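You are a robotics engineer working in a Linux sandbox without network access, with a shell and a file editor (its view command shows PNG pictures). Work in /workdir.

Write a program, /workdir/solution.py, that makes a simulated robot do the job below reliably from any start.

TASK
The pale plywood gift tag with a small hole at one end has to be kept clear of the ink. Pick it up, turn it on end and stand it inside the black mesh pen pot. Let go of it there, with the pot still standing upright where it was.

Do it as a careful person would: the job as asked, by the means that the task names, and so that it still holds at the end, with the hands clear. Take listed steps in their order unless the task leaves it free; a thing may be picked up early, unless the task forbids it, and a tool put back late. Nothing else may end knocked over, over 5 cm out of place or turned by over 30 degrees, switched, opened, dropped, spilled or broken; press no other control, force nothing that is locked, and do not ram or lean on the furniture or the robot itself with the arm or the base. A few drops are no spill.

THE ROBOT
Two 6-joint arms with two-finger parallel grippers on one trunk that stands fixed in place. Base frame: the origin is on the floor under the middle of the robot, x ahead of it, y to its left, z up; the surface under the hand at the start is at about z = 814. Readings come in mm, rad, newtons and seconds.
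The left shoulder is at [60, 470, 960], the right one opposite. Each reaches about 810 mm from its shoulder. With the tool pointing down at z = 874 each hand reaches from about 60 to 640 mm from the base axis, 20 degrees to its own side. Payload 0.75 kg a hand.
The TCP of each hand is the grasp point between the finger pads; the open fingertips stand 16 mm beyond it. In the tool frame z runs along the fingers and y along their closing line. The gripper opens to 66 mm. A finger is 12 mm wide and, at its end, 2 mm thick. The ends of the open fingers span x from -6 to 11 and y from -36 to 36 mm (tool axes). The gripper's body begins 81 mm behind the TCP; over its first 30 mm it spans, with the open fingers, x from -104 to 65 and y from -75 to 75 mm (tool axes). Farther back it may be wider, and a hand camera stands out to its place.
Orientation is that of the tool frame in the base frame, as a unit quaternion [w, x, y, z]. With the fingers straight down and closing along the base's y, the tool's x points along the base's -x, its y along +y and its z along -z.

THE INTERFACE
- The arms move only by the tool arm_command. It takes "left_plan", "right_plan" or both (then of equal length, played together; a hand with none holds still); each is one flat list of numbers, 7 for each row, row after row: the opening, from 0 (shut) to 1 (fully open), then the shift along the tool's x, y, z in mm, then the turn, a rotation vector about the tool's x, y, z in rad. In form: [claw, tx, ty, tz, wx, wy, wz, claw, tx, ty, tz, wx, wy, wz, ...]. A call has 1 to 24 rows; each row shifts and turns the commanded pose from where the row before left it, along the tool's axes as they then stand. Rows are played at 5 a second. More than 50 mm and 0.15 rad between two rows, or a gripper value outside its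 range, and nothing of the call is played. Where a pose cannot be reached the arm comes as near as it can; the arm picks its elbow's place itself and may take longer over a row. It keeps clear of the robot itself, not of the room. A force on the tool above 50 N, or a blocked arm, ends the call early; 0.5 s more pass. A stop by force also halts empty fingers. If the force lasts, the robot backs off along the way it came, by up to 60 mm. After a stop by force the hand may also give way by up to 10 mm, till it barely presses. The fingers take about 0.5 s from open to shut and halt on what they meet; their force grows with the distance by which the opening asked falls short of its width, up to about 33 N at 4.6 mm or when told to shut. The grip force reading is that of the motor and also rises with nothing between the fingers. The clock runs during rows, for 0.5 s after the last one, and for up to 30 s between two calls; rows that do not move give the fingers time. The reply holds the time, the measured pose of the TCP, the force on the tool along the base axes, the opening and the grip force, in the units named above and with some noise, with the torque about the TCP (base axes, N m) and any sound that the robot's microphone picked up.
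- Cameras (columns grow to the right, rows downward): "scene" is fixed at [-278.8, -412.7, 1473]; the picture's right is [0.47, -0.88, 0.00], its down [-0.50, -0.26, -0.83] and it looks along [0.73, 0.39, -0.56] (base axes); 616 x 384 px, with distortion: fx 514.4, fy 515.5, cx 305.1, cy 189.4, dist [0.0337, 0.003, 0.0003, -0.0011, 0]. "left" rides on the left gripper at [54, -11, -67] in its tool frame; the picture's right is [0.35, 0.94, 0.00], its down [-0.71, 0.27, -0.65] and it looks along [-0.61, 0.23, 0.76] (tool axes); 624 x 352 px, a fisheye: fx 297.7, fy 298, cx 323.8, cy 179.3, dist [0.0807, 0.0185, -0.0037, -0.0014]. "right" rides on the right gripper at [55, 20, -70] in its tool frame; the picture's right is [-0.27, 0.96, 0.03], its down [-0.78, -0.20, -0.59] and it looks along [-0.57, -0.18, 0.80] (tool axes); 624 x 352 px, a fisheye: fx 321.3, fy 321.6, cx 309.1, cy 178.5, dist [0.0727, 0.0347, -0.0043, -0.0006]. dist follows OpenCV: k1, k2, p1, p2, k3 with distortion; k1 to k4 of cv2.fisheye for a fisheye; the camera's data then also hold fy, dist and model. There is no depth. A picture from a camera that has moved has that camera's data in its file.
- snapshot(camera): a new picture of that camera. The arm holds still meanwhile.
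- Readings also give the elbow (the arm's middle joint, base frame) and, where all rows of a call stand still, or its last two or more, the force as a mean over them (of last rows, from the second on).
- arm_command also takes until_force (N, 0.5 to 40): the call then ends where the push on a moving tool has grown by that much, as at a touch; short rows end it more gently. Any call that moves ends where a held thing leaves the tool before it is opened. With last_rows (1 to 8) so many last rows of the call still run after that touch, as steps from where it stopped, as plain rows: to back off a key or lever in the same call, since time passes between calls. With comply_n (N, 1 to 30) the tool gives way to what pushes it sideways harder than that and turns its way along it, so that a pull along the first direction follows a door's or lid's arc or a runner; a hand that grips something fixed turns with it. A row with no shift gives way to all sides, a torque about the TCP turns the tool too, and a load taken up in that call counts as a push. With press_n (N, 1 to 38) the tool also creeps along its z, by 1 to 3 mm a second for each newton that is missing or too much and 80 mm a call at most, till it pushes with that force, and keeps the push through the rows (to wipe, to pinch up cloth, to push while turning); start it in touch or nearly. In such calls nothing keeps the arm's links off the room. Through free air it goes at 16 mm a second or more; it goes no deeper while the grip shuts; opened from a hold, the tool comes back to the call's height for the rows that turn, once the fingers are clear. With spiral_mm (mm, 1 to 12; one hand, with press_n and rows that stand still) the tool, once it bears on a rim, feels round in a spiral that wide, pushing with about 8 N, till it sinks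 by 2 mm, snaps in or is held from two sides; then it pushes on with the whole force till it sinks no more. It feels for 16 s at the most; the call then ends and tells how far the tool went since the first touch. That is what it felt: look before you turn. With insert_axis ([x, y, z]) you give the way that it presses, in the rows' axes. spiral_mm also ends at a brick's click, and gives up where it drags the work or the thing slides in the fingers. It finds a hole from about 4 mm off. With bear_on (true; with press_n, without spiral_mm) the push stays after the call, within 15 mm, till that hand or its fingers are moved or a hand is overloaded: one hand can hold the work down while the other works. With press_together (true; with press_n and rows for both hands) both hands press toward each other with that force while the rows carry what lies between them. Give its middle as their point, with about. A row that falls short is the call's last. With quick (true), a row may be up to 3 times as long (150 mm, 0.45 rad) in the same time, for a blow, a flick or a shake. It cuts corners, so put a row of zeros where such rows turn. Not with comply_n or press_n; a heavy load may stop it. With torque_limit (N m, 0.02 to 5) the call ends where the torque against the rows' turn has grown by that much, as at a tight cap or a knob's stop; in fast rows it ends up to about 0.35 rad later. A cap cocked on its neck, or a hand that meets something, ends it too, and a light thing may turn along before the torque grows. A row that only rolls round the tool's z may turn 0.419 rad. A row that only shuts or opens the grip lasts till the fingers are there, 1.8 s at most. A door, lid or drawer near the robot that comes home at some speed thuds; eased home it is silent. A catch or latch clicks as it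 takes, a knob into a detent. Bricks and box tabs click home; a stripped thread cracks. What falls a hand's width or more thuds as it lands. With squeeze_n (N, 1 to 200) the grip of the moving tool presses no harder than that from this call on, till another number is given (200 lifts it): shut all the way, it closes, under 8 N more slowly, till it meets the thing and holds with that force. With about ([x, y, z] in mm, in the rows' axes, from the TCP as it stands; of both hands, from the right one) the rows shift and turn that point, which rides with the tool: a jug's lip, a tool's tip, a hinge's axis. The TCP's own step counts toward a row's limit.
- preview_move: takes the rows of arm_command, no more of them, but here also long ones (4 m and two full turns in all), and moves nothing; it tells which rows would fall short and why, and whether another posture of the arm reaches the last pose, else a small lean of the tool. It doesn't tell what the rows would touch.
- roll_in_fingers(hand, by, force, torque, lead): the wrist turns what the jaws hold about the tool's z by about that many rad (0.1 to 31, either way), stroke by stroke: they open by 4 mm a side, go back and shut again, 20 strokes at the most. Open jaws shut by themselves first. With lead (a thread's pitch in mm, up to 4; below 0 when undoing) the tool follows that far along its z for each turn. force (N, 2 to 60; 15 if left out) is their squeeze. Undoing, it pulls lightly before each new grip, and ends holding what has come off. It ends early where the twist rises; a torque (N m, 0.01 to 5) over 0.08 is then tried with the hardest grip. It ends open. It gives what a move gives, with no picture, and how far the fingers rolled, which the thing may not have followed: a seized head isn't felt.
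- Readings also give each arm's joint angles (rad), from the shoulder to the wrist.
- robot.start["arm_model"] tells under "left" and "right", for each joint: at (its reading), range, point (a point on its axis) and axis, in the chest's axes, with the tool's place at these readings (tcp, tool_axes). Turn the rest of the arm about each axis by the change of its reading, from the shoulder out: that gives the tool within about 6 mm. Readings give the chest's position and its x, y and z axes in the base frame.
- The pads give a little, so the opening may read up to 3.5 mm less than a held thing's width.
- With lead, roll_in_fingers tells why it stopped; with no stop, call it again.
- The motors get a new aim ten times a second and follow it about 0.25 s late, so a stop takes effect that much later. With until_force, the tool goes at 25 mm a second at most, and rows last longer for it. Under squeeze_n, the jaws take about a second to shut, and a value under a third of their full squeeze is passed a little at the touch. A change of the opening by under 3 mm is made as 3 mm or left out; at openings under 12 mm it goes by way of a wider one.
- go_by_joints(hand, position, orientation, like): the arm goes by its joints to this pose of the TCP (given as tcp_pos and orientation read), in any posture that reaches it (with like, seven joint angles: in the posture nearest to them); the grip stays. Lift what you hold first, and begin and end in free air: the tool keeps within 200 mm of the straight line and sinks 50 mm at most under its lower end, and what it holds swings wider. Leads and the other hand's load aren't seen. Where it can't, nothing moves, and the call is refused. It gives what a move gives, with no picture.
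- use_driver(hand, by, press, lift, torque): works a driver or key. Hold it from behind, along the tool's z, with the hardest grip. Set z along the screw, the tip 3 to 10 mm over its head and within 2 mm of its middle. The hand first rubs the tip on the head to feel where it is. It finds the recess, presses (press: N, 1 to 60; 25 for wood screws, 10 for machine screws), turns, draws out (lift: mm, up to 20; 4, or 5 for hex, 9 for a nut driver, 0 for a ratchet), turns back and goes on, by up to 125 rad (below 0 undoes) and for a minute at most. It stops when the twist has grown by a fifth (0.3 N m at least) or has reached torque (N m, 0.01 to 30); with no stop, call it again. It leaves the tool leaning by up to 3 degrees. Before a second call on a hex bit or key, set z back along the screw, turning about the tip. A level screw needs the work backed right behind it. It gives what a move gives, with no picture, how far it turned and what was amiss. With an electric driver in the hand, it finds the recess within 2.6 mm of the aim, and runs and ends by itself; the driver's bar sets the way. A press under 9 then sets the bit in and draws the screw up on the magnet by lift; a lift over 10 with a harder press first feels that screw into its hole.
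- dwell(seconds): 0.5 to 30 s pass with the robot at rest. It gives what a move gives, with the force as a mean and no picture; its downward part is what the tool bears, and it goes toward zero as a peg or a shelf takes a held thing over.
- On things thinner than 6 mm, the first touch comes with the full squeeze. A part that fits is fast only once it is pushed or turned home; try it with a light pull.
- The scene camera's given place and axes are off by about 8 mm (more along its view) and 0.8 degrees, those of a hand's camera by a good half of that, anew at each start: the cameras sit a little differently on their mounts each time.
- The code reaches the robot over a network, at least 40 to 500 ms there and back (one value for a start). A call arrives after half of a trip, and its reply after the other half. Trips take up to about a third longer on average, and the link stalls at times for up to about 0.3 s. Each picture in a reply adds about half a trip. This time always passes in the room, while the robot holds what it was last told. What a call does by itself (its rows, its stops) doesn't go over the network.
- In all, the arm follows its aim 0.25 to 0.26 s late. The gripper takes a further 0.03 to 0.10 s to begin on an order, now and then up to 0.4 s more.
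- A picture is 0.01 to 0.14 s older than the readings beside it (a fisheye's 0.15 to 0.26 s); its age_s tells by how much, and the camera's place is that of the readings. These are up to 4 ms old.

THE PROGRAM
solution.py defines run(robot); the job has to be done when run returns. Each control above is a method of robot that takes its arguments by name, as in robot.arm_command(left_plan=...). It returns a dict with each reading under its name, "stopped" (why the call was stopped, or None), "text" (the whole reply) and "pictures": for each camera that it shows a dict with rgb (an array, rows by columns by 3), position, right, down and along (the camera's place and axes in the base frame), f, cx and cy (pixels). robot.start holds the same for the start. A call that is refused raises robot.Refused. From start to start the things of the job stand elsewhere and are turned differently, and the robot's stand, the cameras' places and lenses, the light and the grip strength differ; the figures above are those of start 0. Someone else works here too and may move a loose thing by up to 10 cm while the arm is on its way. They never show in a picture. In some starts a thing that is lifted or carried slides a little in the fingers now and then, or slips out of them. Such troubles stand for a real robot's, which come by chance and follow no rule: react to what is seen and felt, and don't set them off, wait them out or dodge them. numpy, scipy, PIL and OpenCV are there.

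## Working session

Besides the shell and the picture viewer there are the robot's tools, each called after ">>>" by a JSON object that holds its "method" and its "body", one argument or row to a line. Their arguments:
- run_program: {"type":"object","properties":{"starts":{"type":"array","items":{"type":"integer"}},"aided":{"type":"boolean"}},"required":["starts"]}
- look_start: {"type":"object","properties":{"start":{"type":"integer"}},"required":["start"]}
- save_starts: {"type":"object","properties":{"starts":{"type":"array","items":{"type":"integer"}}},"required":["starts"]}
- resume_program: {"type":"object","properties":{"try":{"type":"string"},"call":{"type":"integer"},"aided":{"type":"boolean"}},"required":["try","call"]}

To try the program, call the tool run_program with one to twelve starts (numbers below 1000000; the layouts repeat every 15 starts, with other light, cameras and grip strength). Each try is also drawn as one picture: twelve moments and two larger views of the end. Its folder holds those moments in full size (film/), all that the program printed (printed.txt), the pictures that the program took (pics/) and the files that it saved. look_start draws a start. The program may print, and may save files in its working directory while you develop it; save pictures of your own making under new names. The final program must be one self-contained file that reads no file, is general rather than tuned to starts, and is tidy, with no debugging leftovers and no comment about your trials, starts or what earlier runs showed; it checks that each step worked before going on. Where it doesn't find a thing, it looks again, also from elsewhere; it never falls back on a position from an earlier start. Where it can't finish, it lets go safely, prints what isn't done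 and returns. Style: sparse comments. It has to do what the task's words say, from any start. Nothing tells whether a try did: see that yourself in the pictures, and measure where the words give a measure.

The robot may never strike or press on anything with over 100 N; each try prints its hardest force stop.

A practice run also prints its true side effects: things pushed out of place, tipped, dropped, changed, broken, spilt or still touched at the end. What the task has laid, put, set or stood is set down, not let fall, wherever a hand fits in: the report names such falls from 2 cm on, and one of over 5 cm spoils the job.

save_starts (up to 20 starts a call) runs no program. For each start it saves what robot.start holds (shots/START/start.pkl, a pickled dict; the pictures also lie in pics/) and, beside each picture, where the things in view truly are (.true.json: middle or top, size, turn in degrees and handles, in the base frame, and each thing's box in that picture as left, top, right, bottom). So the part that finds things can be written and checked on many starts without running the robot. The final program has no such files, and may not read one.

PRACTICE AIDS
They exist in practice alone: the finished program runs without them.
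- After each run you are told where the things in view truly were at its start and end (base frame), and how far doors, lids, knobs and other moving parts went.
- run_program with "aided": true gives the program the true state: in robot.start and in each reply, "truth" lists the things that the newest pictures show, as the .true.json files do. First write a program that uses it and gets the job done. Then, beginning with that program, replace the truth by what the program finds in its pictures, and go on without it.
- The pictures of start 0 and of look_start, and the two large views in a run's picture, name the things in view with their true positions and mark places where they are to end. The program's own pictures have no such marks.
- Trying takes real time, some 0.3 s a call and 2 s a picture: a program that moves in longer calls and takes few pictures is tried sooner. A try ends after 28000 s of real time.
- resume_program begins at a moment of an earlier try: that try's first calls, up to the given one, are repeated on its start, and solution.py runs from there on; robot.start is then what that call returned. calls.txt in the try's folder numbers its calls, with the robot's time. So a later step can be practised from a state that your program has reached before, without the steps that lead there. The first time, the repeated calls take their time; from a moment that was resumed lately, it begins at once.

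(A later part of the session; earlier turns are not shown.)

```bash
cd /workdir; cat parts/c_fingers.py parts/d_tag.py parts/e_pot.py
```

```text
# Outline of one open finger as its hand camera sees it, tool frame.
FINGER = np.array([[15.13, 47.83, -14], [9.02, 35.15, 15.91], [9.02, 33, 15.91], [-0.73, 33, 16], [-17.13, 37.46, -30]])


def calibrate_mount(view):
    """Camera pose in the tool frame, from the outline of the open fingers, and the share of it that agrees."""
    points, tangents = [], []
    for side in (-1, 1):
        corners = FINGER * [1, side, 1]
        for i, share in ((0, np.linspace(0, 0.92, 14)), (2, np.linspace(0.2, 0.8, 10)), (3, np.linspace(0.06, 1, 16))):
            edge = corners[i + 1] - corners[i]
            points += list(corners[i] + share[:, None] * edge)
            tangents += [-side * unit(edge)] * len(share)
    points, tangents = np.array(points), np.array(tangents)
    grey = smooth(view.rgb.mean(2))
    light = np.log(grey + 10)
    normals = view.edge_normals(points, tangents)[1]
    shifts = grid(*[span(16.5, 1.5)] * 3)
    pixels = view.project(points - shifts[:, None])
    score = np.clip(sample(light, pixels + 4 * normals) - sample(light, pixels - 4 * normals), -0.2, 0.5).mean(1)
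    fits = []
    for _ in range(4):
        shift = shifts[score.argmax()]
        score[norm(shifts - shift, axis=1) < 3.5] = -1
        fits.append(fit_outline(view, grey, frame(-shift), points, tangents, [10] * 3 + [0.001] * 3, 15))
    best = max(fits, key=lambda fit: fit.agrees.sum())
    return inverse(best.pose) @ view.pose, best.agrees.mean()


def finger_mask(view, gap):
    """The pixels that the hand's own fingers cover; the view is in the tool frame."""
    mask = np.zeros(view.rgb.shape[:2], np.uint8)
    corners = np.vstack([[[21, 62, -42]], FINGER, [[-27, 40, -58], [18, 42, -62], [24, 62, -62]]])
    corners = corners - [0, (FULL_GAP - gap) / 2, 0]
    rim = np.concatenate([np.linspace(a, b, 8) for a, b in zip(corners, np.roll(corners, -1, 0))])
    for side in (-1, 1):
        cv2.fillPoly(mask, [np.round(view.project(rim * [1, side, 1])).astype(np.int32)], 1)
    return cv2.dilate(mask, np.ones((7, 7), np.uint8))


# The tag at scale 1: x runs toward the hole, z stands out of the face that is seen.
TAG_LENGTH, TAG_WIDTH, TAG_THICKNESS = 90.0, 60.0, 4.0
TAG_CORNERS = np.array([[-45, -30, 0], [33, -30, 0], [45, -16, 0], [45, 16, 0], [33, 30, 0], [-45, 30, 0.0]])
TAG_HOLE = np.array([38.0, 0.0, 0.0])


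def tag_outline():
    points, tangents, sides = [], [], []
    for side, (a, b) in enumerate(zip(TAG_CORNERS, np.roll(TAG_CORNERS, -1, 0))):
        along, count = unit(b - a), int(norm(b - a) / 3)
        points += list(np.linspace(a + 2.5 * along, b - 2.5 * along, count))
        tangents += [-along] * count
        sides += [side] * count
    return np.array(points), np.array(tangents), np.array(sides)


TAG_POINTS, TAG_TANGENTS, TAG_SIDES = tag_outline()


def tag_images(view):
    """Pictures in which the tag is darker than its surroundings: by brightness and by paleness."""
    rgb = smooth(view.rgb)
    return -rgb[..., 2], smooth(-200 * (rgb[..., 2] + 10) / (rgb[..., :2].max(2) + 30), 0.5)


def tag_quality(view, fit, scale):
    """The share of the visible outline that agrees; 0 where it can't be the tag."""
    counts = np.bincount(TAG_SIDES, fit.agrees, 6)
    if min(counts[0], counts[4]) < 5 or max(counts[5], counts[1:4].sum()) < 7:
        return 0.0
    grey = smooth(view.rgb.mean(2), 0.5)

    def shades(points):
        pixels = view.project(apply(fit.pose, points * scale))
        return sample(grey, pixels)[view.shows(pixels)]

    face = shades(grid(np.linspace(-38, 28, 12), span(24, 6), [0]))
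    if len(face) < 20 or np.median(face) < 45 or np.median(np.abs(np.diff(face))) > 0.05 * np.median(face):
        return 0.0
    cross = np.array([[1, 0, 0], [-1, 0, 0], [0, 1, 0], [0, -1, 0]])
    hole, around = shades(TAG_HOLE + 0.7 * cross), shades(TAG_HOLE + 4.8 * cross)
    if len(around) == len(hole) == 4 and hole.min() > 0.92 * min(around.min(), np.median(face)):
        return 0.0
    return fit.agrees.sum() / max(fit.visible.sum(), 50)


def track_tag(view, pose, scale, reach, tilt=0.05, least=0.7):
    """Fit the tag near where it is expected; None if it isn't there."""
    best, best_quality = None, least
    for image in tag_images(view):
        points = TAG_POINTS * scale
        pixels = slide_outline(view, image, pose, points, TAG_TANGENTS, reach, span(0.1, 0.05))
        fit = fit_outline(view, image, pose, points, TAG_TANGENTS, [60, 60, 60, tilt, tilt, 0.3], 4, pixels)
        quality = tag_quality(view, fit, scale)
        if quality > best_quality:
            best, best_quality = fit, quality
        if quality > 0.9:
            break
    return best


def search_tag(view, height, scale, zooms):
    """Look for the tag lying flat anywhere on the desk."""
    cell, middle = 2.5, DESK.mean(0)
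    xs, ys = (np.arange(low, high, cell) for low, high in DESK.T)
    pixels = view.project(grid(xs, ys, [height]))
    shown = view.shows(pixels).reshape(len(xs), -1).T
    flat = sample(-sum(tag_images(view)), pixels).reshape(len(xs), -1).T
    flat = np.where(shown, flat, np.nan).astype(np.float32)
    size = int(np.hypot(len(xs), len(ys)))
    candidates = []
    for yaw in np.radians(np.arange(0, 180, 6)):
        spin = turn(yaw * UP)[:2, :2]
        warp = np.c_[spin, (middle - DESK[0]) / cell - spin @ [size / 2, size / 2]]
        level = cv2.warpAffine(flat, warp, (size, size), flags=cv2.INTER_LINEAR | cv2.WARP_INVERSE_MAP, borderValue=np.nan)
        across, along = (np.nan_to_num(np.clip(np.roll(level, -1, k) - np.roll(level, 1, k), -25, 25)) for k in (0, 1))
        clutter = cv2.blur(np.abs(across) + np.abs(along), (20, 12))
        across, along = cv2.blur(across, (26, 1)), cv2.blur(along, (1, 14))
        for zoom in zooms:
            a, b = (int(round(side * scale * zoom / 2 / cell)) for side in (TAG_LENGTH, TAG_WIDTH))
            sides = np.minimum(np.roll(across, b, 0), -np.roll(across, -b, 0))
            score = 2 * sides + np.roll(along, a, 1) - np.roll(along, -a, 1) - 2 * clutter
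            _, best, _, place = cv2.minMaxLoc(score)
            candidates.append((best, middle + spin @ (np.array(place) - size / 2) * cell, yaw, zoom))
    eye, tried, found = view.pose[:3, 3], [], []
    for _, place, yaw, zoom in sorted(candidates, key=lambda c: -c[0]):
        if sum(norm(place - other) < 25 for other in tried) >= 2:
            continue
        tried.append(place)
        for way in (yaw, yaw + np.pi):
            fit = track_tag(view, frame(eye + (np.r_[place, height] - eye) / zoom, turn(way * UP)), scale, 4, tilt=0.02)
            if fit and fit.agrees.mean() > 0.65 and fit.agrees[np.isin(TAG_SIDES, (1, 3))].mean() > 0.4:
                found.append(fit)
        if any(fit.agrees.mean() > 0.97 for fit in found) or len(tried) >= 8:
            break
    return max(found, key=lambda fit: fit.agrees.sum(), default=None)


# The pot at scale 1; its frame sits in the middle of the rim's top.
POT_RADIUS, POT_BORE, POT_HEIGHT, POT_FLOOR = 40.4, 37.5, 96.5, 3.0
POT_RIM, POT_FOOT = 5.0, 9.0
RING = np.array([heading(a) for a in np.linspace(0, 2 * np.pi, 48, endpoint=False)])


def pot_outline(eye):
    """The rim's outer and inner edge and the foot's outer edge, seen from this point of the pot's frame."""
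    along = np.cross(UP, RING)
    bands = ((POT_RADIUS, 0, POT_RIM, 1), (POT_BORE, 0, POT_RIM, -1), (POT_RADIUS - 0.5, POT_HEIGHT - POT_FOOT, POT_HEIGHT, 1))
    points, tangents = [], []
    for radius, top, bottom, side in bands:
        outward = side * np.cross(along, eye - radius * RING + top * UP)
        points.append(radius * RING - np.where(outward[:, 2:] > 0, top, bottom) * UP)
        tangents.append(-side * along)
    return np.concatenate(points), np.concatenate(tangents)


def track_pot(view, rim, scale, reach):
    """Fit the upright pot near where it is expected; None if it isn't there."""
    image = smooth(view.rgb[..., :2].mean(2))
    pose = frame(rim)
    points, tangents = pot_outline((view.pose[:3, 3] - rim) / scale)
    pixels = slide_outline(view, image / 2, pose, points * scale, tangents, reach)
    fit = fit_outline(view, image, pose, points * scale, tangents, [60, 60, 60, 0.02, 0.02, 0.001], 6, pixels, 1.0)
    outer, inner, foot = fit.agrees.reshape(3, -1).mean(1)
    pixels = view.project(apply(fit.pose, (RING * 0.6 * POT_RADIUS - (POT_HEIGHT - POT_FLOOR) * UP) * scale))
    around = view.project(apply(fit.pose, (RING * 1.4 * POT_RADIUS - POT_HEIGHT * UP) * scale))
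    dark = np.percentile(sample(image, pixels), 30) < 0.7 * np.percentile(sample(image, around), 75)
    return fit if dark and min(outer, foot) > 0.3 and inner > 0.15 and outer + inner + foot > 1.3 else None


def search_pot(view, desk, scale, zooms):
    """Look for the pot standing anywhere on the desk."""
    light = np.log(smooth(view.rgb[..., :2].mean(2), 1.0) + 10)
    eye, ring = view.pose[:3, 3], RING[::3]
    places = grid(*(np.arange(low, high, 4.0) for low, high in DESK.T), [desk])
    pixels = view.project(places)
    places = places[view.shows(pixels) & (lookup(light, pixels) < lookup(cv2.dilate(light, np.ones((99, 99))), pixels) - 0.3)]
    if not len(places):
        return None

    def shades(size, radius, height):
        return lookup(light, view.project(places[:, None] + (ring * radius + height * UP) * size))

    scores = []
    for size in scale * np.asarray(zooms):
        wire = shades(size, POT_RADIUS - 1.5, POT_HEIGHT - POT_RIM / 2)
        beside = np.minimum(*(shades(size, POT_RADIUS + k, POT_HEIGHT - POT_RIM / 2) for k in (-10, 6)))
        foot = shades(size, POT_RADIUS + 10, POT_FLOOR) - np.maximum(*(shades(size, r, POT_FLOOR) for r in (15, 33)))
        scores.append(2 * np.clip(beside - wire, -0.1, 0.25).mean(1) + np.clip(foot, -0.3, 0.5).mean(1))
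    scores, found = np.array(scores), []
    for _ in range(5):
        k, i = np.unravel_index(scores.argmax(), scores.shape)
        scores[:, norm(places - places[i], axis=1) < 10] = -np.inf
        found.append(track_pot(view, eye + (places[i] - eye) / zooms[k] + POT_HEIGHT * scale * UP, scale, 12))
    return max(filter(None, found), key=lambda fit: fit.agrees.sum(), default=None)
```

```bash
cd /workdir; cat parts/f_arm.py parts/g_belief.py parts/h_plan.py
```

```text
JOINTS = [0, 1, 3, 4, 5, 6]
WRIST = 200.0
REST = np.array([0.25, -0.1, 1.44, 0, 1.7, 0])


class Arm:
    """Kinematics and state of one arm."""

    def __init__(self, name, start):
        model = start["arm_model"][name]
        chest = frame(start["chest position"], np.array(start["chest axes"]).T)
        self.name = name
        self.zero = np.array(model["at"])[JOINTS]
        self.limits = np.array(model["range"])[JOINTS]
        self.points = apply(chest, np.array(model["point"])[JOINTS])
        self.axes = unit(np.array(model["axis"])[JOINTS] @ chest[:3, :3].T)
        self.home = chest @ frame(model["tcp"], axes_from(model["tool_axes"][0], model["tool_axes"][2]))
        self.shoulder = self.points[1]
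        self.read(start)
        self.command = self.pose
        self.opening = 1.0
        self.mount, self.mount_quality = None, 0.0
        # Friction: the lead of each joint's command when it last moved, the way it went, and its dead band.
        self.lead, self.way = np.zeros(6), np.zeros(6)
        self.band = np.radians([0.3, 1.9, 0.4, 0.25, 0.25, 0.25])

    def read(self, reply):
        w, x, y, z = reply[self.name + "_orientation"]
        self.pose = frame(reply[self.name + "_tcp_pos"], Rotation.from_quat([x, y, z, w]).as_matrix())
        self.q = np.array(reply[self.name + "_joint angles"])[JOINTS]
        self.gap = reply[self.name + "_finger_gap"]
        self.force = np.array(reply[self.name + "_force"])

    def chain(self, q):
        """Tool pose and Jacobian at joint angles q."""
        pose, points, axes = np.eye(4), [], []
        for point, axis, rotation in zip(self.points, self.axes, turn(self.axes * (q - self.zero)[:, None])):
            points.append(apply(pose, point))
            axes.append(pose[:3, :3] @ axis)
            pose = pose @ frame(point - rotation @ point, rotation)
        pose = pose @ self.home
        return pose, np.c_[np.cross(axes, pose[:3, 3] - points), axes].T

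    def solve(self, pose, seed=None):
        """Joint angles for a pose, and the miss that is left (mm)."""
        q = (self.q if seed is None else seed).copy()
        weight = np.array([1, 1, 1, 200, 200, 200.0])
        for _ in range(60):
            reached, jacobian = self.chain(q)
            miss = difference(pose, reached) * weight
            if norm(miss) < 0.02:
                break
            jacobian = jacobian * weight[:, None]
            step = np.linalg.solve(jacobian.T @ jacobian + (4 + norm(miss)) * np.eye(6), jacobian.T @ miss)
            q = np.clip(q + step * min(1, 0.4 / np.abs(step).max()), *self.limits.T)
        return q, norm(miss)

    def postures(self, pose):
        """The joint angles that reach a pose well clear of the limits and of full stretch."""
        out = apply(pose, [0, 0, -WRIST]) - self.shoulder
        if norm(out) > 598 or norm(out[:2]) < 190:
            return []
        bend = 2 * np.arccos(norm(out) / 606)
        swing = np.arctan2(out[1], out[0]) * np.sign(self.axes[0, 2])
        arm = [swing, 1.373 - np.arcsin(out[2] / norm(out)) - bend / 2, bend + 0.196]
        straight, jacobian = self.chain(np.r_[arm, 0, 0, 0])
        roll, pitch = jacobian[3:, 3], jacobian[3:, 4]
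        basis = np.stack([roll, pitch, np.cross(roll, pitch)], 1)
        m = basis.T @ pose[:3, :3] @ straight[:3, :3].T @ basis
        found = []
        for k in (1, -1):
            wrist = np.arctan2(k * m[1, 0], -k * m[2, 0]), k * np.arccos(np.clip(m[0, 0], -1, 1)), np.arctan2(k * m[0, 1], k * m[0, 2])
            q = np.r_[arm, wrist]
            if (q > self.limits[:, 0] + 0.15).all() and (q < self.limits[:, 1] - 0.15).all() and abs(q[4]) > 0.25:
                found.append(q)
        return found

    def leads(self, step, held):
        """How far the command has to lead each joint for it to make this step."""
        way = np.sign(step)
        low, high = (self.lead + (k - self.way) / 2 * self.band for k in (-1, 1))
        return np.where(np.abs(step) > 0.001, np.where(way > 0, high, low), np.clip(held, low, high))

    def held(self):
        return self.solve(self.command)[0] - self.q

    def learn(self, before, step):
        """Update the friction figures after a free move from the joint angles before, whose last step is given."""
        held, moved = self.held(), self.q - before
        for j in range(6):
            way = np.sign(step[j] if abs(step[j]) > 0.001 else moved[j])
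            change = (held[j] - self.lead[j]) * way
            if abs(moved[j]) > 0.001:
                if way == -self.way[j] and np.abs(moved).max() < 0.15 and change > 0:
                    self.band[j] = change
                self.lead[j], self.way[j] = held[j], way
            elif way == self.way[j] and change > 0:
                self.lead[j] = held[j]
            elif way == -self.way[j]:
                self.band[j] = max(self.band[j], change)


class Belief:
    """Kalman filter over the desk's height, the two things, and the errors of arms and cameras."""

    OFFSETS = {"left": slice(0, 6), "right": slice(6, 12)}
    CAMERA = {"left": slice(12, 15), "right": slice(15, 18), "scene": slice(18, 24)}
    PLACE = {"tag": slice(24, 28), "pot": slice(28, 32)}  # x, y, height over the desk, yaw
    SCALE = {"tag": 32, "pot": 33}
    DESK = 34
    LOOSE = np.array([300, 300, 1.5, 3.0])

    def __init__(self, arms, scene):
        self.arms, self.scene = arms, scene
        self.x = np.r_[np.zeros(32), 1.0, 1.0, 765.0]
        joints = np.radians([1.0, 0.6, 0.7, 2.5, 2.0, 2.0])
        spread = np.r_[joints, joints, [0.005] * 6, [7] * 3, [0.009] * 3, self.LOOSE, self.LOOSE, 0.07, 0.07, 50]
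        self.covariance = np.diag(spread**2)
        self.known = set()

    @property
    def desk(self):
        return self.x[self.DESK]

    def spread(self, index):
        return np.sqrt(self.covariance[index, index])

    def scale(self, thing):
        return self.x[self.SCALE[thing]]

    def offsets(self, arm):
        return self.x[self.OFFSETS[arm.name]]

    def joints(self, arm):
        return arm.q + self.offsets(arm)

    def tool(self, arm):
        return arm.chain(self.joints(arm))[0]

    def camera(self, name, x=None):
        x = self.x if x is None else x
        if name == "scene":
            return nudged(self.scene, x[self.CAMERA[name]])
        arm = self.arms[name]
        return arm.chain(arm.q + x[self.OFFSETS[name]])[0] @ frame(axes=turn(x[self.CAMERA[name]])) @ arm.mount

    def pose(self, thing, x=None):
        x = self.x if x is None else x
        place = x[self.PLACE[thing]]
        top = x[self.DESK] + x[self.SCALE[thing]] * (TAG_THICKNESS if thing == "tag" else POT_HEIGHT)
        return frame(place[:3] + top * UP, turn(place[3] * UP))

    def update(self, thing, view, fit):
        """Take in a fit, as the same place or as a new one; False if it is neither."""
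        scale = self.scale(thing)
        lever = np.eye(6)
        lever[:3, 3:] = np.cross(np.eye(3), fit.pose[:3, 3] - view.pose[:3, 3]).T
        noise = 4 * fit.covariance + lever @ np.diag([0.9] * 3 + [0.004] * 3) ** 2 @ lever.T
        sight = 0.005 * (fit.pose[:3, 3] - view.pose[:3, 3])
        noise[:3, :3] += np.outer(sight, sight)
        size = 6 if thing == "tag" else 3
        weight = inverse(np.linalg.cholesky(noise[:size, :size]))

        def misfit(x):
            seen = inverse(self.camera(view.name, x)) @ self.pose(thing, x)
            seen[:3, 3] *= scale / x[self.SCALE[thing]]
            return weight @ difference(view.pose @ seen, fit.pose)[:size]

        for moved in (False, True) if thing in self.known else (True,):
            x, covariance, place = self.x.copy(), self.covariance.copy(), self.PLACE[thing]
            if moved:
                x[place] = *fit.pose[:2, 3], 0, np.arctan2(fit.pose[1, 0], fit.pose[0, 0])
                covariance[place, :] = covariance[:, place] = 0
                covariance[place, place] = np.diag(self.LOOSE**2)
            root = np.linalg.cholesky(covariance)
            solved = least_squares(lambda u: np.r_[u, misfit(x + root @ u)], np.zeros(len(x)), method="lm", xtol=1e-3)
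            if 2 * solved.cost < (40 if moved else 22):
                self.x = x + root @ solved.x
                self.covariance = root @ inverse(solved.jac.T @ solved.jac) @ root.T
                self.known.add(thing)
                view.pose = self.camera(view.name)
                return True
        return False


def box_points(box):
    return grid(*(np.linspace(low, high, max(2, int((high - low) / 25) + 2)) for low, high in np.transpose(box)))


def box_distance(points, box):
    outside = np.maximum(box[0] - points, points - box[1])
    return norm(np.maximum(outside, 0), axis=-1) + np.minimum(outside.max(-1), 0)


# Rail, camera, bracket and wrist of a hand, tool frame; the robot's own deck, base frame.
BODY = np.array([
    [[-35, -77, -108], [45, 77, -66]],
    [[30, -35, -100], [68, 35, -55]],
    [[-112, -32, -145], [-30, 32, -86]],
    [[-36, -36, -235], [36, 36, -108]],
], float)
DECK = np.array([[-200, -610, 785], [174, 610, 838]], float)
BODY_POINTS = np.concatenate([box_points(box) for box in BODY])
FINGER_POINTS = np.array([
    [x, side * (35 + 0.45 * back), 16 - back]
    for back in range(0, 90, 12) for x in (-1 - 0.36 * back, 4, 9 + 0.2 * back) for side in (-1, 1)
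])
HAND_POINTS = np.concatenate([BODY_POINTS, FINGER_POINTS])

Plan = namedtuple("Plan", "giver taker grasp grasp_joints upright giver_joints pinch")


def hands_apart(a, b):
    """Least distance between one hand's body and the other hand."""
    return min(box_distance(apply(inverse(p) @ q, HAND_POINTS), box).min() for p, q in ((a, b), (b, a)) for box in BODY)


def shortfall(value, wanted):
    return max(0.0, 1 - value / wanted) ** 2


def awkwardness(q):
    return 4 * shortfall(q[2] - 0.5, 0.35) + 3 * shortfall(abs(q[4]) - 0.2, 0.5) + 0.3 * max(0, abs(q[3]) - 1.2)


class Planner:
    """Chooses hands and postures. The upright tag's frame sits in its middle, with z up and y across its faces."""

    def __init__(self, belief):
        self.belief = belief

    def other(self, arm):
        return self.belief.arms["right" if arm.name == "left" else "left"]

    def pot_distance(self, points):
        if "pot" not in self.belief.known:
            return np.inf
        local = points - self.belief.pose("pot")[:3, 3]
        outside = np.stack([norm(local[:, :2], axis=1) - POT_RADIUS * self.belief.scale("pot"), local[:, 2]], 1)
        return (norm(np.maximum(outside, 0), axis=1) + np.minimum(outside.max(1), 0)).min()

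    def room(self, tool):
        """Least distance of a hand from the pot, the deck and the low things on the desk."""
        points = apply(tool, HAND_POINTS)
        over_desk = points[:len(BODY_POINTS), 2].min() - self.belief.desk - 22
        return min(over_desk, self.pot_distance(points), box_distance(points, DECK).min() - 5)

    def route(self, arm, goal, lowest):
        """Joint waypoints to a posture, raised as far as it takes to pass everything."""
        start, other = self.belief.joints(arm), self.belief.tool(self.other(arm))

        def room(q):
            tool = arm.chain(q)[0]
            return min(self.room(tool), hands_apart(tool, other), apply(tool, TIP)[2] - self.belief.desk - lowest + 30)

        wanted = min(30, room(start) - 3, room(goal) - 3)
        rise = np.array([0, -1.0, 0, 0, 0, 0])
        routes = [[goal]] + [[(start + goal) / 2 + k * rise, goal] for k in (0.1, 0.2)]
        routes += [[start + k * rise, goal + k * rise, goal] for k in (0.12, 0.25, 0.4)]
        routes += [[start + k * rise, np.r_[REST[:3], (start + goal)[3:] / 2], goal + k * rise, goal] for k in (0, 0.25)]
        best, most = None, -np.inf
        for stops in routes:
            least = min(room(q) for a, b in zip([start] + stops, stops) for q in np.linspace(a, b, 14))
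            if least > most:
                best, most = stops, least
            if least >= wanted:
                break
        return best

    def lookout(self, arm, target, distances, slopes, bearings, other):
        """A posture whose camera sees the target between the fingertips; earlier choices are preferred."""
        eye = arm.mount[:3, 3]
        sight = axes_from([1, 0, 0], TIP + [14, 0, 0] - eye)
        best, least = None, np.inf
        for i, j, k in np.ndindex(len(distances), len(slopes), len(bearings)):
            along = np.cos(slopes[j]) * heading(bearings[k]) - np.sin(slopes[j]) * UP
            axes = axes_from(-UP, along) @ sight.T
            tool = frame(target - distances[i] * along - axes @ eye, axes)
            for q in arm.postures(tool) if i + j + k < least else []:
                room = min(self.room(tool), hands_apart(tool, other))
                cost = i + j + k + awkwardness(q) + abs(q[3]) + 8 * shortfall(room, 60)
                if room > 25 and cost < least:
                    best, least = arm.solve(tool, q)[0], cost
        return best

    def grasps(self):
        """Ways to take the lying tag by its long edges: (cost, arm, tool in the tag's frame, joints)."""
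        tag, thickness = self.belief.pose("tag"), TAG_THICKNESS * self.belief.scale("tag")
        found = []
        for way, lean, along in grid([1, -1], np.radians(span(36, 6)), [0, -18, 14]):
            axes = axes_from([way, 0, 0], -UP) @ turn([0, -lean, 0])
            grasp = frame([along, 0, 5 * abs(np.sin(lean)) - thickness] - axes @ TIP, axes)
            room = self.room(tag @ grasp)
            for arm in self.belief.arms.values() if room > 2 else []:
                if not arm.postures(shifted(tag @ grasp, 70 * UP)):
                    continue
                for q in arm.postures(tag @ grasp):
                    cost = awkwardness(q) + abs(q[3]) / 2 + 8 * lean**2 + 12 * shortfall(room, 28) + abs(along) / 10
                    found.append((cost, arm, grasp, q))
        return sorted(found, key=lambda option: option[0])

    def pinch(self, lean):
        """The second hand's tool in the upright tag's frame."""
        axes = axes_from([-1, 0, 0], -UP) @ turn([0, -lean, 0])
        return frame(TAG_LENGTH / 2 * self.belief.scale("tag") * UP + 23 * axes[:, 2] - axes @ TIP, axes)

    def over_pot(self, arm, pinch):
        """The best heading for lowering the tag into the pot: (cost, its pose over the rim, joints)."""
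        rim, half = self.belief.pose("pot")[:3, 3], TAG_LENGTH / 2 * self.belief.scale("tag")
        best = (np.inf, None, None)
        for twist in span(0.75, 0.25):
            above = frame(rim + (half + 30) * UP, turn((bearing(rim - arm.shoulder) + twist) * UP))
            inside = shifted(above, -(POT_HEIGHT * self.belief.scale("pot") + 30) * UP) @ pinch
            room = box_distance(apply(inside, BODY_POINTS), DECK).min()
            for high, low in zip(arm.postures(above @ pinch)[:1], arm.postures(inside)[:1]):
                cost = max(awkwardness(high), awkwardness(low)) + twist**2 + 8 * shortfall(room, 35)
                if room > 8 and cost < best[0]:
                    best = (cost, above, high)
        return best

    def meetings(self, taker):
        """Places where the second hand could take the upright tag: (cost, the tag's pose, pinch)."""
        lying, side = self.belief.pose("tag")[:3, 3], np.sign(taker.shoulder[1])
        pinches = [(lean, self.pinch(lean)) for lean in np.radians(range(0, 51, 10))]
        pinches = [(self.over_pot(taker, pinch)[0] + 4 * lean**2, pinch) for lean, pinch in pinches]
        pinches.sort(key=lambda option: option[0])
        found = []
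        for height, ahead, aside, twist in grid([120, 150, 185, 230], [15, -40, 70, -100], [0, -60, 60, 130], [0, 0.3, 0.6, 0.9]):
            place = lying + [ahead, aside * side, height]
            held = frame(place, turn((bearing(place - taker.shoulder) + side * twist) * UP))
            from_pot = norm((place - self.belief.pose("pot")[:3, 3])[:2])
            base = (height - 120) / 50 + abs(ahead - 15) / 60 + abs(aside) / 120 + twist**2 + 6 * shortfall(from_pot, 160)
            best = (np.inf, held, None)
            for cost, pinch in pinches if self.pot_distance(place[None] - 45 * UP) > 45 else []:
                if base + cost >= best[0]:
                    break
                room = self.room(held @ pinch)
                for high, low in zip(taker.postures(shifted(held @ pinch, 70 * UP))[:1], taker.postures(held @ pinch)):
                    cost += base + max(awkwardness(high), awkwardness(low)) + 8 * shortfall(room, 40)
                    if room > 15 and cost < best[0]:
                        best = (cost, held, pinch)
            if best[2] is not None:
                found.append(best)
        return sorted(found, key=lambda option: option[0])

    def plan(self):
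        meetings = {arm: self.meetings(self.other(arm)) for arm in self.belief.arms.values()}
        middle = [0, 0, -TAG_THICKNESS / 2 * self.belief.scale("tag")]
        best, least = None, np.inf
        for grasp_cost, giver, grasp, grasp_joints in [option for option in self.grasps() if meetings[option[1]]][:24]:
            for (meeting_cost, held, pinch), end in product(meetings[giver], (-1, 1)):
                cost = grasp_cost + meeting_cost + max(0, end * apply(grasp, TIP)[0] - 6) / 3
                if cost >= least:
                    continue
                face = np.sign(held[:3, 1] @ (giver.shoulder - held[:3, 3]))
                upright = frame(middle, axes_from([0, face * end, 0], [end, 0, 0]))
                tool = held @ inverse(upright) @ grasp
                for q in giver.postures(tool):
                    total = cost + awkwardness(q) + 0.15 * np.abs(q - grasp_joints)[3:].sum()
                    if total >= least:
                        continue
                    room, apart = self.room(tool), hands_apart(tool, held @ pinch)
                    total += 8 * shortfall(room, 40) + 8 * shortfall(apart, 40)
                    if min(room, apart) > 12 and total < least:
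                        best, least = Plan(giver, self.other(giver), grasp, grasp_joints, upright, q, pinch), total
        self.cost = least
        return best
```

```bash
cd /workdir; cat parts/i_rig.py parts/j_job.py parts/z_debug.py; cat dev/sheet.py dev/common.py
```

```text
class Setback(Exception):
    """A step didn't work; the job can be taken up again."""


class Rig:
    """Moves the arms and takes pictures, in the frame of the belief."""

    def __init__(self, robot):
        self.robot = robot
        self.arms = {name: Arm(name, robot.start) for name in ("left", "right")}
        self.belief = Belief(self.arms, View(robot.start["pictures"]["scene"]).pose)
        self.planner = Planner(self.belief)
        for name, arm in self.arms.items():
            self.check_mount(arm, robot.start["pictures"][name])

    def check_mount(self, arm, picture):
        view = View(picture)
        view.pose = inverse(arm.pose) @ view.pose
        mount, quality = calibrate_mount(view)
        if quality > arm.mount_quality or arm.mount is None:
            arm.mount, arm.mount_quality = (mount if quality > 0.4 else view.pose), quality

    def view(self, name, picture=None, calibrate=False):
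        picture = picture or self.robot.snapshot(camera=name)["pictures"][name]
        view, arm = View(picture, name=name), self.arms.get(name)
        if arm:
            if calibrate and arm.mount_quality < 0.97:
                self.check_mount(arm, picture)
            view.pose = arm.mount
            view.hidden = finger_mask(view, arm.gap)
        view.pose = self.belief.camera(name)
        return view

    def absorb(self, arm, reply):
        for each in self.arms.values():
            each.read(reply)
        if reply["stopped"]:
            arm.command = arm.pose
            raise Setback(reply["stopped"])

    def play(self, arm, poses, openings=None, **options):
        """Send commanded poses as rows, and give the arm a moment to come to rest."""
        openings = list([arm.opening] * len(poses) if openings is None else openings)
        rows = []
        for pose, opening in zip(poses + poses[-1:] * 2, openings + openings[-1:] * 2):
            step = inverse(arm.command) @ pose
            rows.append([opening, *step[:3, 3], *turn_vector(step[:3, :3])])
            arm.command, arm.opening = pose, opening
        for first in range(0, len(rows), 24):
            plan = {arm.name + "_plan": np.ravel(rows[first:first + 24]).tolist()}
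            self.absorb(arm, self.robot.arm_command(**plan, **options))

    def move(self, arm, goal, pace=12.0, touching=False):
        """A straight move at pace mm a row."""
        start, before, offsets = self.belief.tool(arm), arm.q, self.belief.offsets(arm)
        way = difference(goal, start)
        count = int(max(norm(way[:3]) / pace, norm(way[3:]) / 0.06)) + 1
        q, lead, poses = before, arm.held(), []
        for k in range(1, count + 1):
            ahead, miss = arm.solve(nudged(start, way * k / count), q + offsets)
            if miss > 3 or np.abs(ahead - offsets - q).max() > 0.6:
                raise Setback("a pose is out of reach")
            step = (ahead - offsets - q) * count
            lead = arm.leads(step, lead)
            if k == 1:
                poses.append(arm.chain(q + lead)[0])
            q = ahead - offsets
            poses.append(arm.chain(q + lead)[0])
        self.play(arm, poses)
        if not touching:
            arm.learn(before, step)

    def settle(self, arm, goal, within=1.0, pace=12.0):
        for _ in range(6):
            self.move(arm, goal, pace)
            miss = difference(goal, self.belief.tool(arm))
            if norm(miss[:2]) < within and abs(miss[2]) < 1.5 * within and norm(miss[3:]) < 0.007 * within:
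                break

    def grip(self, arm, gap, rows=4, **options):
        openings = np.linspace(min(arm.gap, FULL_GAP), gap, rows + 1)[1:] / FULL_GAP
        self.play(arm, [arm.command] * rows, np.clip(openings, 0, 1), **options)

    def travel(self, arm, goal, lowest=70):
        """Go to a posture by the joints."""
        if np.abs(goal - self.belief.joints(arm)).max() < 0.05:
            return
        before, offsets, poses = arm.q, self.belief.offsets(arm), []
        q, aim = before, before + arm.held()
        for stop in self.planner.route(arm, goal, lowest):
            step, q = stop - offsets - q, stop - offsets
            last, aim = aim, q + arm.leads(step, arm.lead)
            moves = [arm.chain(at)[1] @ (aim - last) for at in np.linspace(last, aim, 5)]
            count = int(max(max(norm(m[:3]) / 35, norm(m[3:]) / 0.12) for m in moves) + np.abs(step).max() * 2) + 1
            poses += [arm.chain(at)[0] for at in np.linspace(last, aim, count + 1)[1:]]
        self.play(arm, poses)
        arm.learn(before, step)


class Job(Rig):
    def spot(self, thing, view, search=True):
        """Find a thing on the desk in a view; returns its pose as that view has it, or None."""
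        belief, fit = self.belief, None
        pose, scale = belief.pose(thing), belief.scale(thing)
        for searching in (False, True) if search else (False,):
            if searching:
                rough = belief.spread(belief.DESK) > 8
                zooms = np.geomspace(0.75, 1.33, 11) if rough else np.array([0.9, 0.95, 1, 1.05, 1.1])
                if thing == "tag":
                    fit = search_tag(view, pose[2, 3], scale, zooms)
                else:
                    fit = search_pot(view, belief.desk, scale, zooms)
            elif thing in belief.known:
                fit = track_tag(view, pose, scale, 20) if thing == "tag" else track_pot(view, pose[:3, 3], scale, 20)
            if fit:
                seen = inverse(view.pose) @ fit.pose
                if belief.update(thing, view, fit):
                    seen[:3, 3] *= belief.scale(thing) / scale
                    return view.pose @ seen
        return None

    def look_at(self, arm, target, distances=(330, 290, 370), slopes=(0.9, 0.75, 1.05, 0.6), swing=0.0):
        bearings = bearing(target - arm.shoulder) + swing + np.array([0, 0.35, -0.35, 0.7, -0.7])
        q = self.planner.lookout(arm, target, distances, slopes, bearings, self.belief.tool(self.planner.other(arm)))
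        if q is not None:
            self.travel(arm, q)
        return self.view(arm.name, calibrate=True)

    def survey(self):
        view = self.view("scene", self.robot.start["pictures"]["scene"])
        for thing in ("tag", "pot"):
            self.spot(thing, view)
        for arm in self.arms.values():
            self.travel(arm, REST)
        for thing, other in (("tag", "pot"), ("pot", "tag")):
            for arm in self.arms.values():
                view = self.look_at(arm, np.r_[self.belief.pose(thing)[:2, 3], self.belief.desk + 30])
                self.spot(thing, view)
                self.spot(other, view, search=False)

    def pick(self, plan):
        arm, belief = plan.giver, self.belief
        self.travel(plan.taker, REST)
        goal = belief.pose("tag") @ plan.grasp
        forward = unit(goal[:3, 0] * [1, 1, 0])
        high = shifted(goal, 70 * UP + 15 * forward)
        self.travel(arm, arm.solve(high, plan.grasp_joints)[0])
        for height in (70, 30, 10):
            self.settle(arm, shifted(goal, height * UP + (height - 10) / 4 * forward), within=height / 14)
            tag = self.spot("tag", self.view(arm.name), search=False)
            if tag is None:
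                raise Setback("the tag isn't where it was")
            goal = tag @ plan.grasp
        self.settle(arm, shifted(goal, 7 * UP), within=0.7)
        self.move(arm, shifted(goal, -5 * UP), pace=3, touching=True)
        self.spot("tag", self.view(arm.name), search=False)
        self.grip(arm, 0, rows=10)
        self.spot("tag", self.view(arm.name), search=False)
        self.move(arm, shifted(belief.tool(arm), 70 * UP), pace=8)
        self.held_tag(self.view(arm.name), belief.tool(arm) @ inverse(plan.grasp))

    def held_tag(self, view, expected):
        return track_tag(view, expected, self.belief.scale("tag"), 20, tilt=0.2)

    def hand_over(self, plan):
        giver, taker, belief = plan.giver, plan.taker, self.belief
        self.travel(giver, plan.giver_joints)
        expected = belief.tool(giver) @ inverse(plan.grasp)
        fit = self.held_tag(self.view(giver.name), expected)
        tag = fit.pose if fit else expected
        goal = tag @ plan.upright @ plan.pinch
        high = shifted(goal, 70 * UP)
        self.travel(taker, taker.solve(high, REST)[0])
        self.view(taker.name)
        self.settle(taker, shifted(goal, 35 * UP), within=2)
        self.view(taker.name)
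        self.settle(taker, goal)
        self.view(taker.name)
        self.held_tag(self.view(giver.name), tag)
        self.view("scene")
        self.grip(taker, 0, rows=8)
        self.held_tag(self.view(giver.name), tag)
        self.grip(giver, FULL_GAP)
        tool = belief.tool(giver)
        self.move(giver, shifted(tool, 45 * tag[:3, 2]), pace=8)
        self.held_tag(self.view(giver.name), tag)
        self.view(taker.name)

    def insert(self, plan):
        eye, arm, belief = plan.giver, plan.taker, self.belief
        _, above, q = self.planner.over_pot(arm, plan.pinch)
        self.travel(eye, REST)
        tool = belief.tool(arm)
        self.move(arm, shifted(tool, max(0, (above @ plan.pinch)[2, 3] - tool[2, 3]) * UP))
        self.settle(arm, above @ plan.pinch)
        rim = belief.pose("pot")[:3, 3]
        normal = above[:3, 1] * np.sign(above[:3, 1] @ (rim - eye.shoulder))
        swing = bearing(normal) - bearing(rim - eye.shoulder)
        view = self.look_at(eye, rim + 30 * UP, (300, 340, 380), (0.65, 0.8, 0.5), swing)
        self.spot("pot", view)
        self.held_tag(view, above @ inverse(plan.upright))
        self.view(arm.name)
        self.view("scene")


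def run(robot):
    job = Job(robot)
    job.survey()
    plan = job.planner.plan()
    job.pick(plan)
    job.hand_over(plan)
    job.insert(plan)


# ---- debug add-on ----
import pickle as _pk, traceback as _tb, sys as _sys
np.set_printoptions(precision=1, suppress=True, linewidth=200)
_LOG=[]; _S={}
_D=np.array([1,1,1,57.3,57.3,57.3])
def _who():
    f=_sys._getframe(2); n=[]
    while f:
        if f.f_code.co_name in Job.__dict__: n.append(f.f_code.co_name)
        f=f.f_back
    return '/'.join(n[::-1][-2:])
def _true(k):
    for t in _S.get('truth') or []:
        if k in t['name'] and ('gift' in t['name'] or 'pen pot' in t['name']): return t
class _Spy:
    def __init__(s,r): s.r=r; s.start=r.start; s.Refused=r.Refused; _S['truth']=r.start.get('truth'); _S['n']=0
    def __getattr__(s,k):
        def f(**kw):
            try: o=getattr(s.r,k)(**kw)
            except s.r.Refused as e: print('  REFUSED',k,_who(),e); raise
            _S['n']+=1
            if k=='snapshot': _S['truth']=o.get('truth')
            else: _S['r']=o
            if o.get('stopped'): print('  STOP',_S['n'],_who(),o['stopped'])
            for l in o['text'].split('\n'):
                if not l.startswith(('left','right','chest','t:','taken','stopped')): print('  TEXT',_S['n'],_who(),l)
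            return o
        return f
def _wrap(cls,name,after):
    old=getattr(cls,name)
    def new(self,*a,**k):
        o=old(self,*a,**k); after(self,o,*a,**k); return o
    setattr(cls,name,new)
def _view(j,v,name,*a,**k):
    _LOG.append((_who(),name,{'pictures':{name:{'rgb':v.rgb}},'truth':_S.get('truth')},dict(v.__dict__),j.belief.x.copy(),{h:(j.belief.tool(a),a.gap) for h,a in j.arms.items()},{}))
def _err(j,thing,pose):
    t=_true(thing)
    if t is None: return ''
    c=apply(pose,[0,0,-2 if thing=='tag' else -POT_HEIGHT/2*j.belief.scale('pot')]); return f"err {c-t['centre']} tilt {t.get('tilt')} yaw {t.get('yaw')}"
def _spot(j,p,thing,v,*a,**k):
    s=f'[{len(_LOG)-1}] c{_S["n"]} spot {thing} {v.name} '
    if p is None: print(s+'none'); return
    s+=f'{p[:3,3]} sc {j.belief.scale(thing):.3f} {_err(j,thing,p)}'
    if v.name!='scene' and thing=='tag':
        a=j.arms[v.name]; T=inverse(p)@j.belief.tool(a)
        if T[2,3]<120: s+=f' tips {apply(T,TIP+[0,a.gap/2,0])} {apply(T,TIP-[0,a.gap/2,0])}'
    print(s)
def _held(j,f,v,exp,*a,**k):
    _LOG[-1][-1]['expected']=exp
    p=getattr(f,'pose',f)
    print(f'[{len(_LOG)-1}] c{_S["n"]} held {v.name}','none exp'+_err(j,'tag',exp) if f is None else f'd {difference(p,exp)*_D} {_err(j,"tag",p)}')
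def _mv(j,o,a,goal,*x,**k):
    print(f'   move c{_S["n"]} {a.name} {_who()} miss {difference(j.belief.tool(a),goal)*_D} F {a.force} gap {a.gap} held {(a.held()*573).round()}')
def _tv(j,o,a,goal,*x,**k):
    print(f'   travel c{_S["n"]} t{_S.get("r",{}).get("t")} {a.name} {_who()} miss {(j.belief.joints(a)-goal)*57.3} gap {a.gap} held {(a.held()*573).round()}')
def _gr(j,o,a,gap,*x,**k): print(f'grip c{_S["n"]} {a.name} to {gap:.1f}: {a.gap} force {_S["r"][a.name+"_grasp_force"]}')
def _pl(P,pl,*a,**k):
    if pl is None: print('no plan'); return
    B=P.belief; H=pl.giver.chain(pl.giver_joints)[0]; held=H@inverse(pl.grasp)@pl.upright
    print(f"PLAN {pl.giver.name} lean {np.degrees(np.arcsin(-pl.grasp[2,0])):.0f} along {apply(pl.grasp,TIP)[0]:.0f} room {P.room(B.pose('tag')@pl.grasp):.0f} end {pl.upright[0,2]:.0f} xup {H[2,0]:.1f} at {(held[:3,3]-B.pose('tag')[:3,3]).round()} pinch {np.degrees(np.arcsin(pl.pinch[0,2])):.0f} offs {B.x[:12]*57.3}")
_wrap(Rig,'view',_view); _wrap(Job,'spot',_spot); _wrap(Job,'held_tag',_held); _wrap(Rig,'move',_mv); _wrap(Rig,'travel',_tv); _wrap(Rig,'grip',_gr); _wrap(Planner,'plan',_pl)
_run=run
def run(robot):
    try: _run(_Spy(robot))
    except Exception: print(_tb.format_exc()[-900:])
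    finally:
        _pk.dump(_LOG,open('log.pkl','wb'))
        print('\n'*2100)
from common import *
import sys,glob; sys.path.insert(0,'/workdir')
import solution as S
def getlog(k):
    a=k.split(':'); d=glob.glob(f'/workdir/runs/{int(a[0]):03d}_start'+(a[1] if len(a)>1 else '*'))[0]
    return pickle.load(open(d+'/log.pkl','rb'))
def getview(e):
    v=S.View.__new__(S.View); v.__dict__.update(e[3]); return v
if __name__=='__main__':
    K=float(sys.argv[1]); out=[]
    for k,sel in zip(sys.argv[2::2],sys.argv[3::2]):
        L=getlog(k)
        for i in ([int(x) for x in sel.split(',')] if sel!='all' else range(len(L))):
            e=L[i]; v=getview(e)
            im=cv2.resize(v.rgb[:,:,::-1],None,fx=K,fy=K,interpolation=cv2.INTER_AREA if K<1 else cv2.INTER_CUBIC)
            if 'expected' in e[-1]:
                for u in (v.project(S.apply(e[-1]['expected'],S.TAG_POINTS[::2]*e[4][32]))+.5)*K: cv2.circle(im,(int(u[0]),int(u[1])),1,(0,255,0),-1)
            cv2.putText(im,f'{k} [{i}] {e[0]} {e[1]}',(5,im.shape[0]-6),0,0.5,(0,0,255),1); out.append(im)
    cv2.imwrite('/workdir/pics/sheet.png',tile(out,min(len(out),max(1,int(3.01/K)))))
import pickle, json, numpy as np, cv2
from scipy.spatial.transform import Rotation as Rot
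np.set_printoptions(precision=2, suppress=True, linewidth=200)
def load(i):
    s=pickle.load(open(f'/workdir/shots/{i}/start.pkl','rb'))
    tr={}
    for c in ['scene','left','right']:
        for o in json.load(open(f'/workdir/shots/{i}/pics/000_{c}.true.json'))['things']:
            tr[o['name']]=o
    return s,tr
def proj(c,P):
    P=np.atleast_2d(P)-c['position']
    x,y,z=P@c['right'],P@c['down'],P@c['along']
    d=c['dist']
    if c['model']=='fisheye':
        r=np.hypot(x,y); th=np.arctan2(r,z)
        td=th*(1+d[0]*th**2+d[1]*th**4+d[2]*th**6+d[3]*th**8)
        u,v=td*x/r,td*y/r
    else:
        a,b=x/z,y/z; r2=a*a+b*b; k=1+d[0]*r2+d[1]*r2**2+d[4]*r2**3
        u=a*k+2*d[2]*a*b+d[3]*(r2+2*a*a); v=b*k+d[2]*(r2+2*b*b)+2*d[3]*a*b
    return np.stack([u*c['f']+c['cx'],v*c['fy']+c['cy']],1)
def tile(ims,n):
    h=max(i.shape[0] for i in ims); w=max(i.shape[1] for i in ims)
    ims=[cv2.copyMakeBorder(i,0,h-i.shape[0],0,w-i.shape[1],0) for i in ims]
    while len(ims)%n: ims.append(np.zeros_like(ims[0]))
    return np.vstack([np.hstack(ims[k:k+n]) for k in range(0,len(ims),n)])
```

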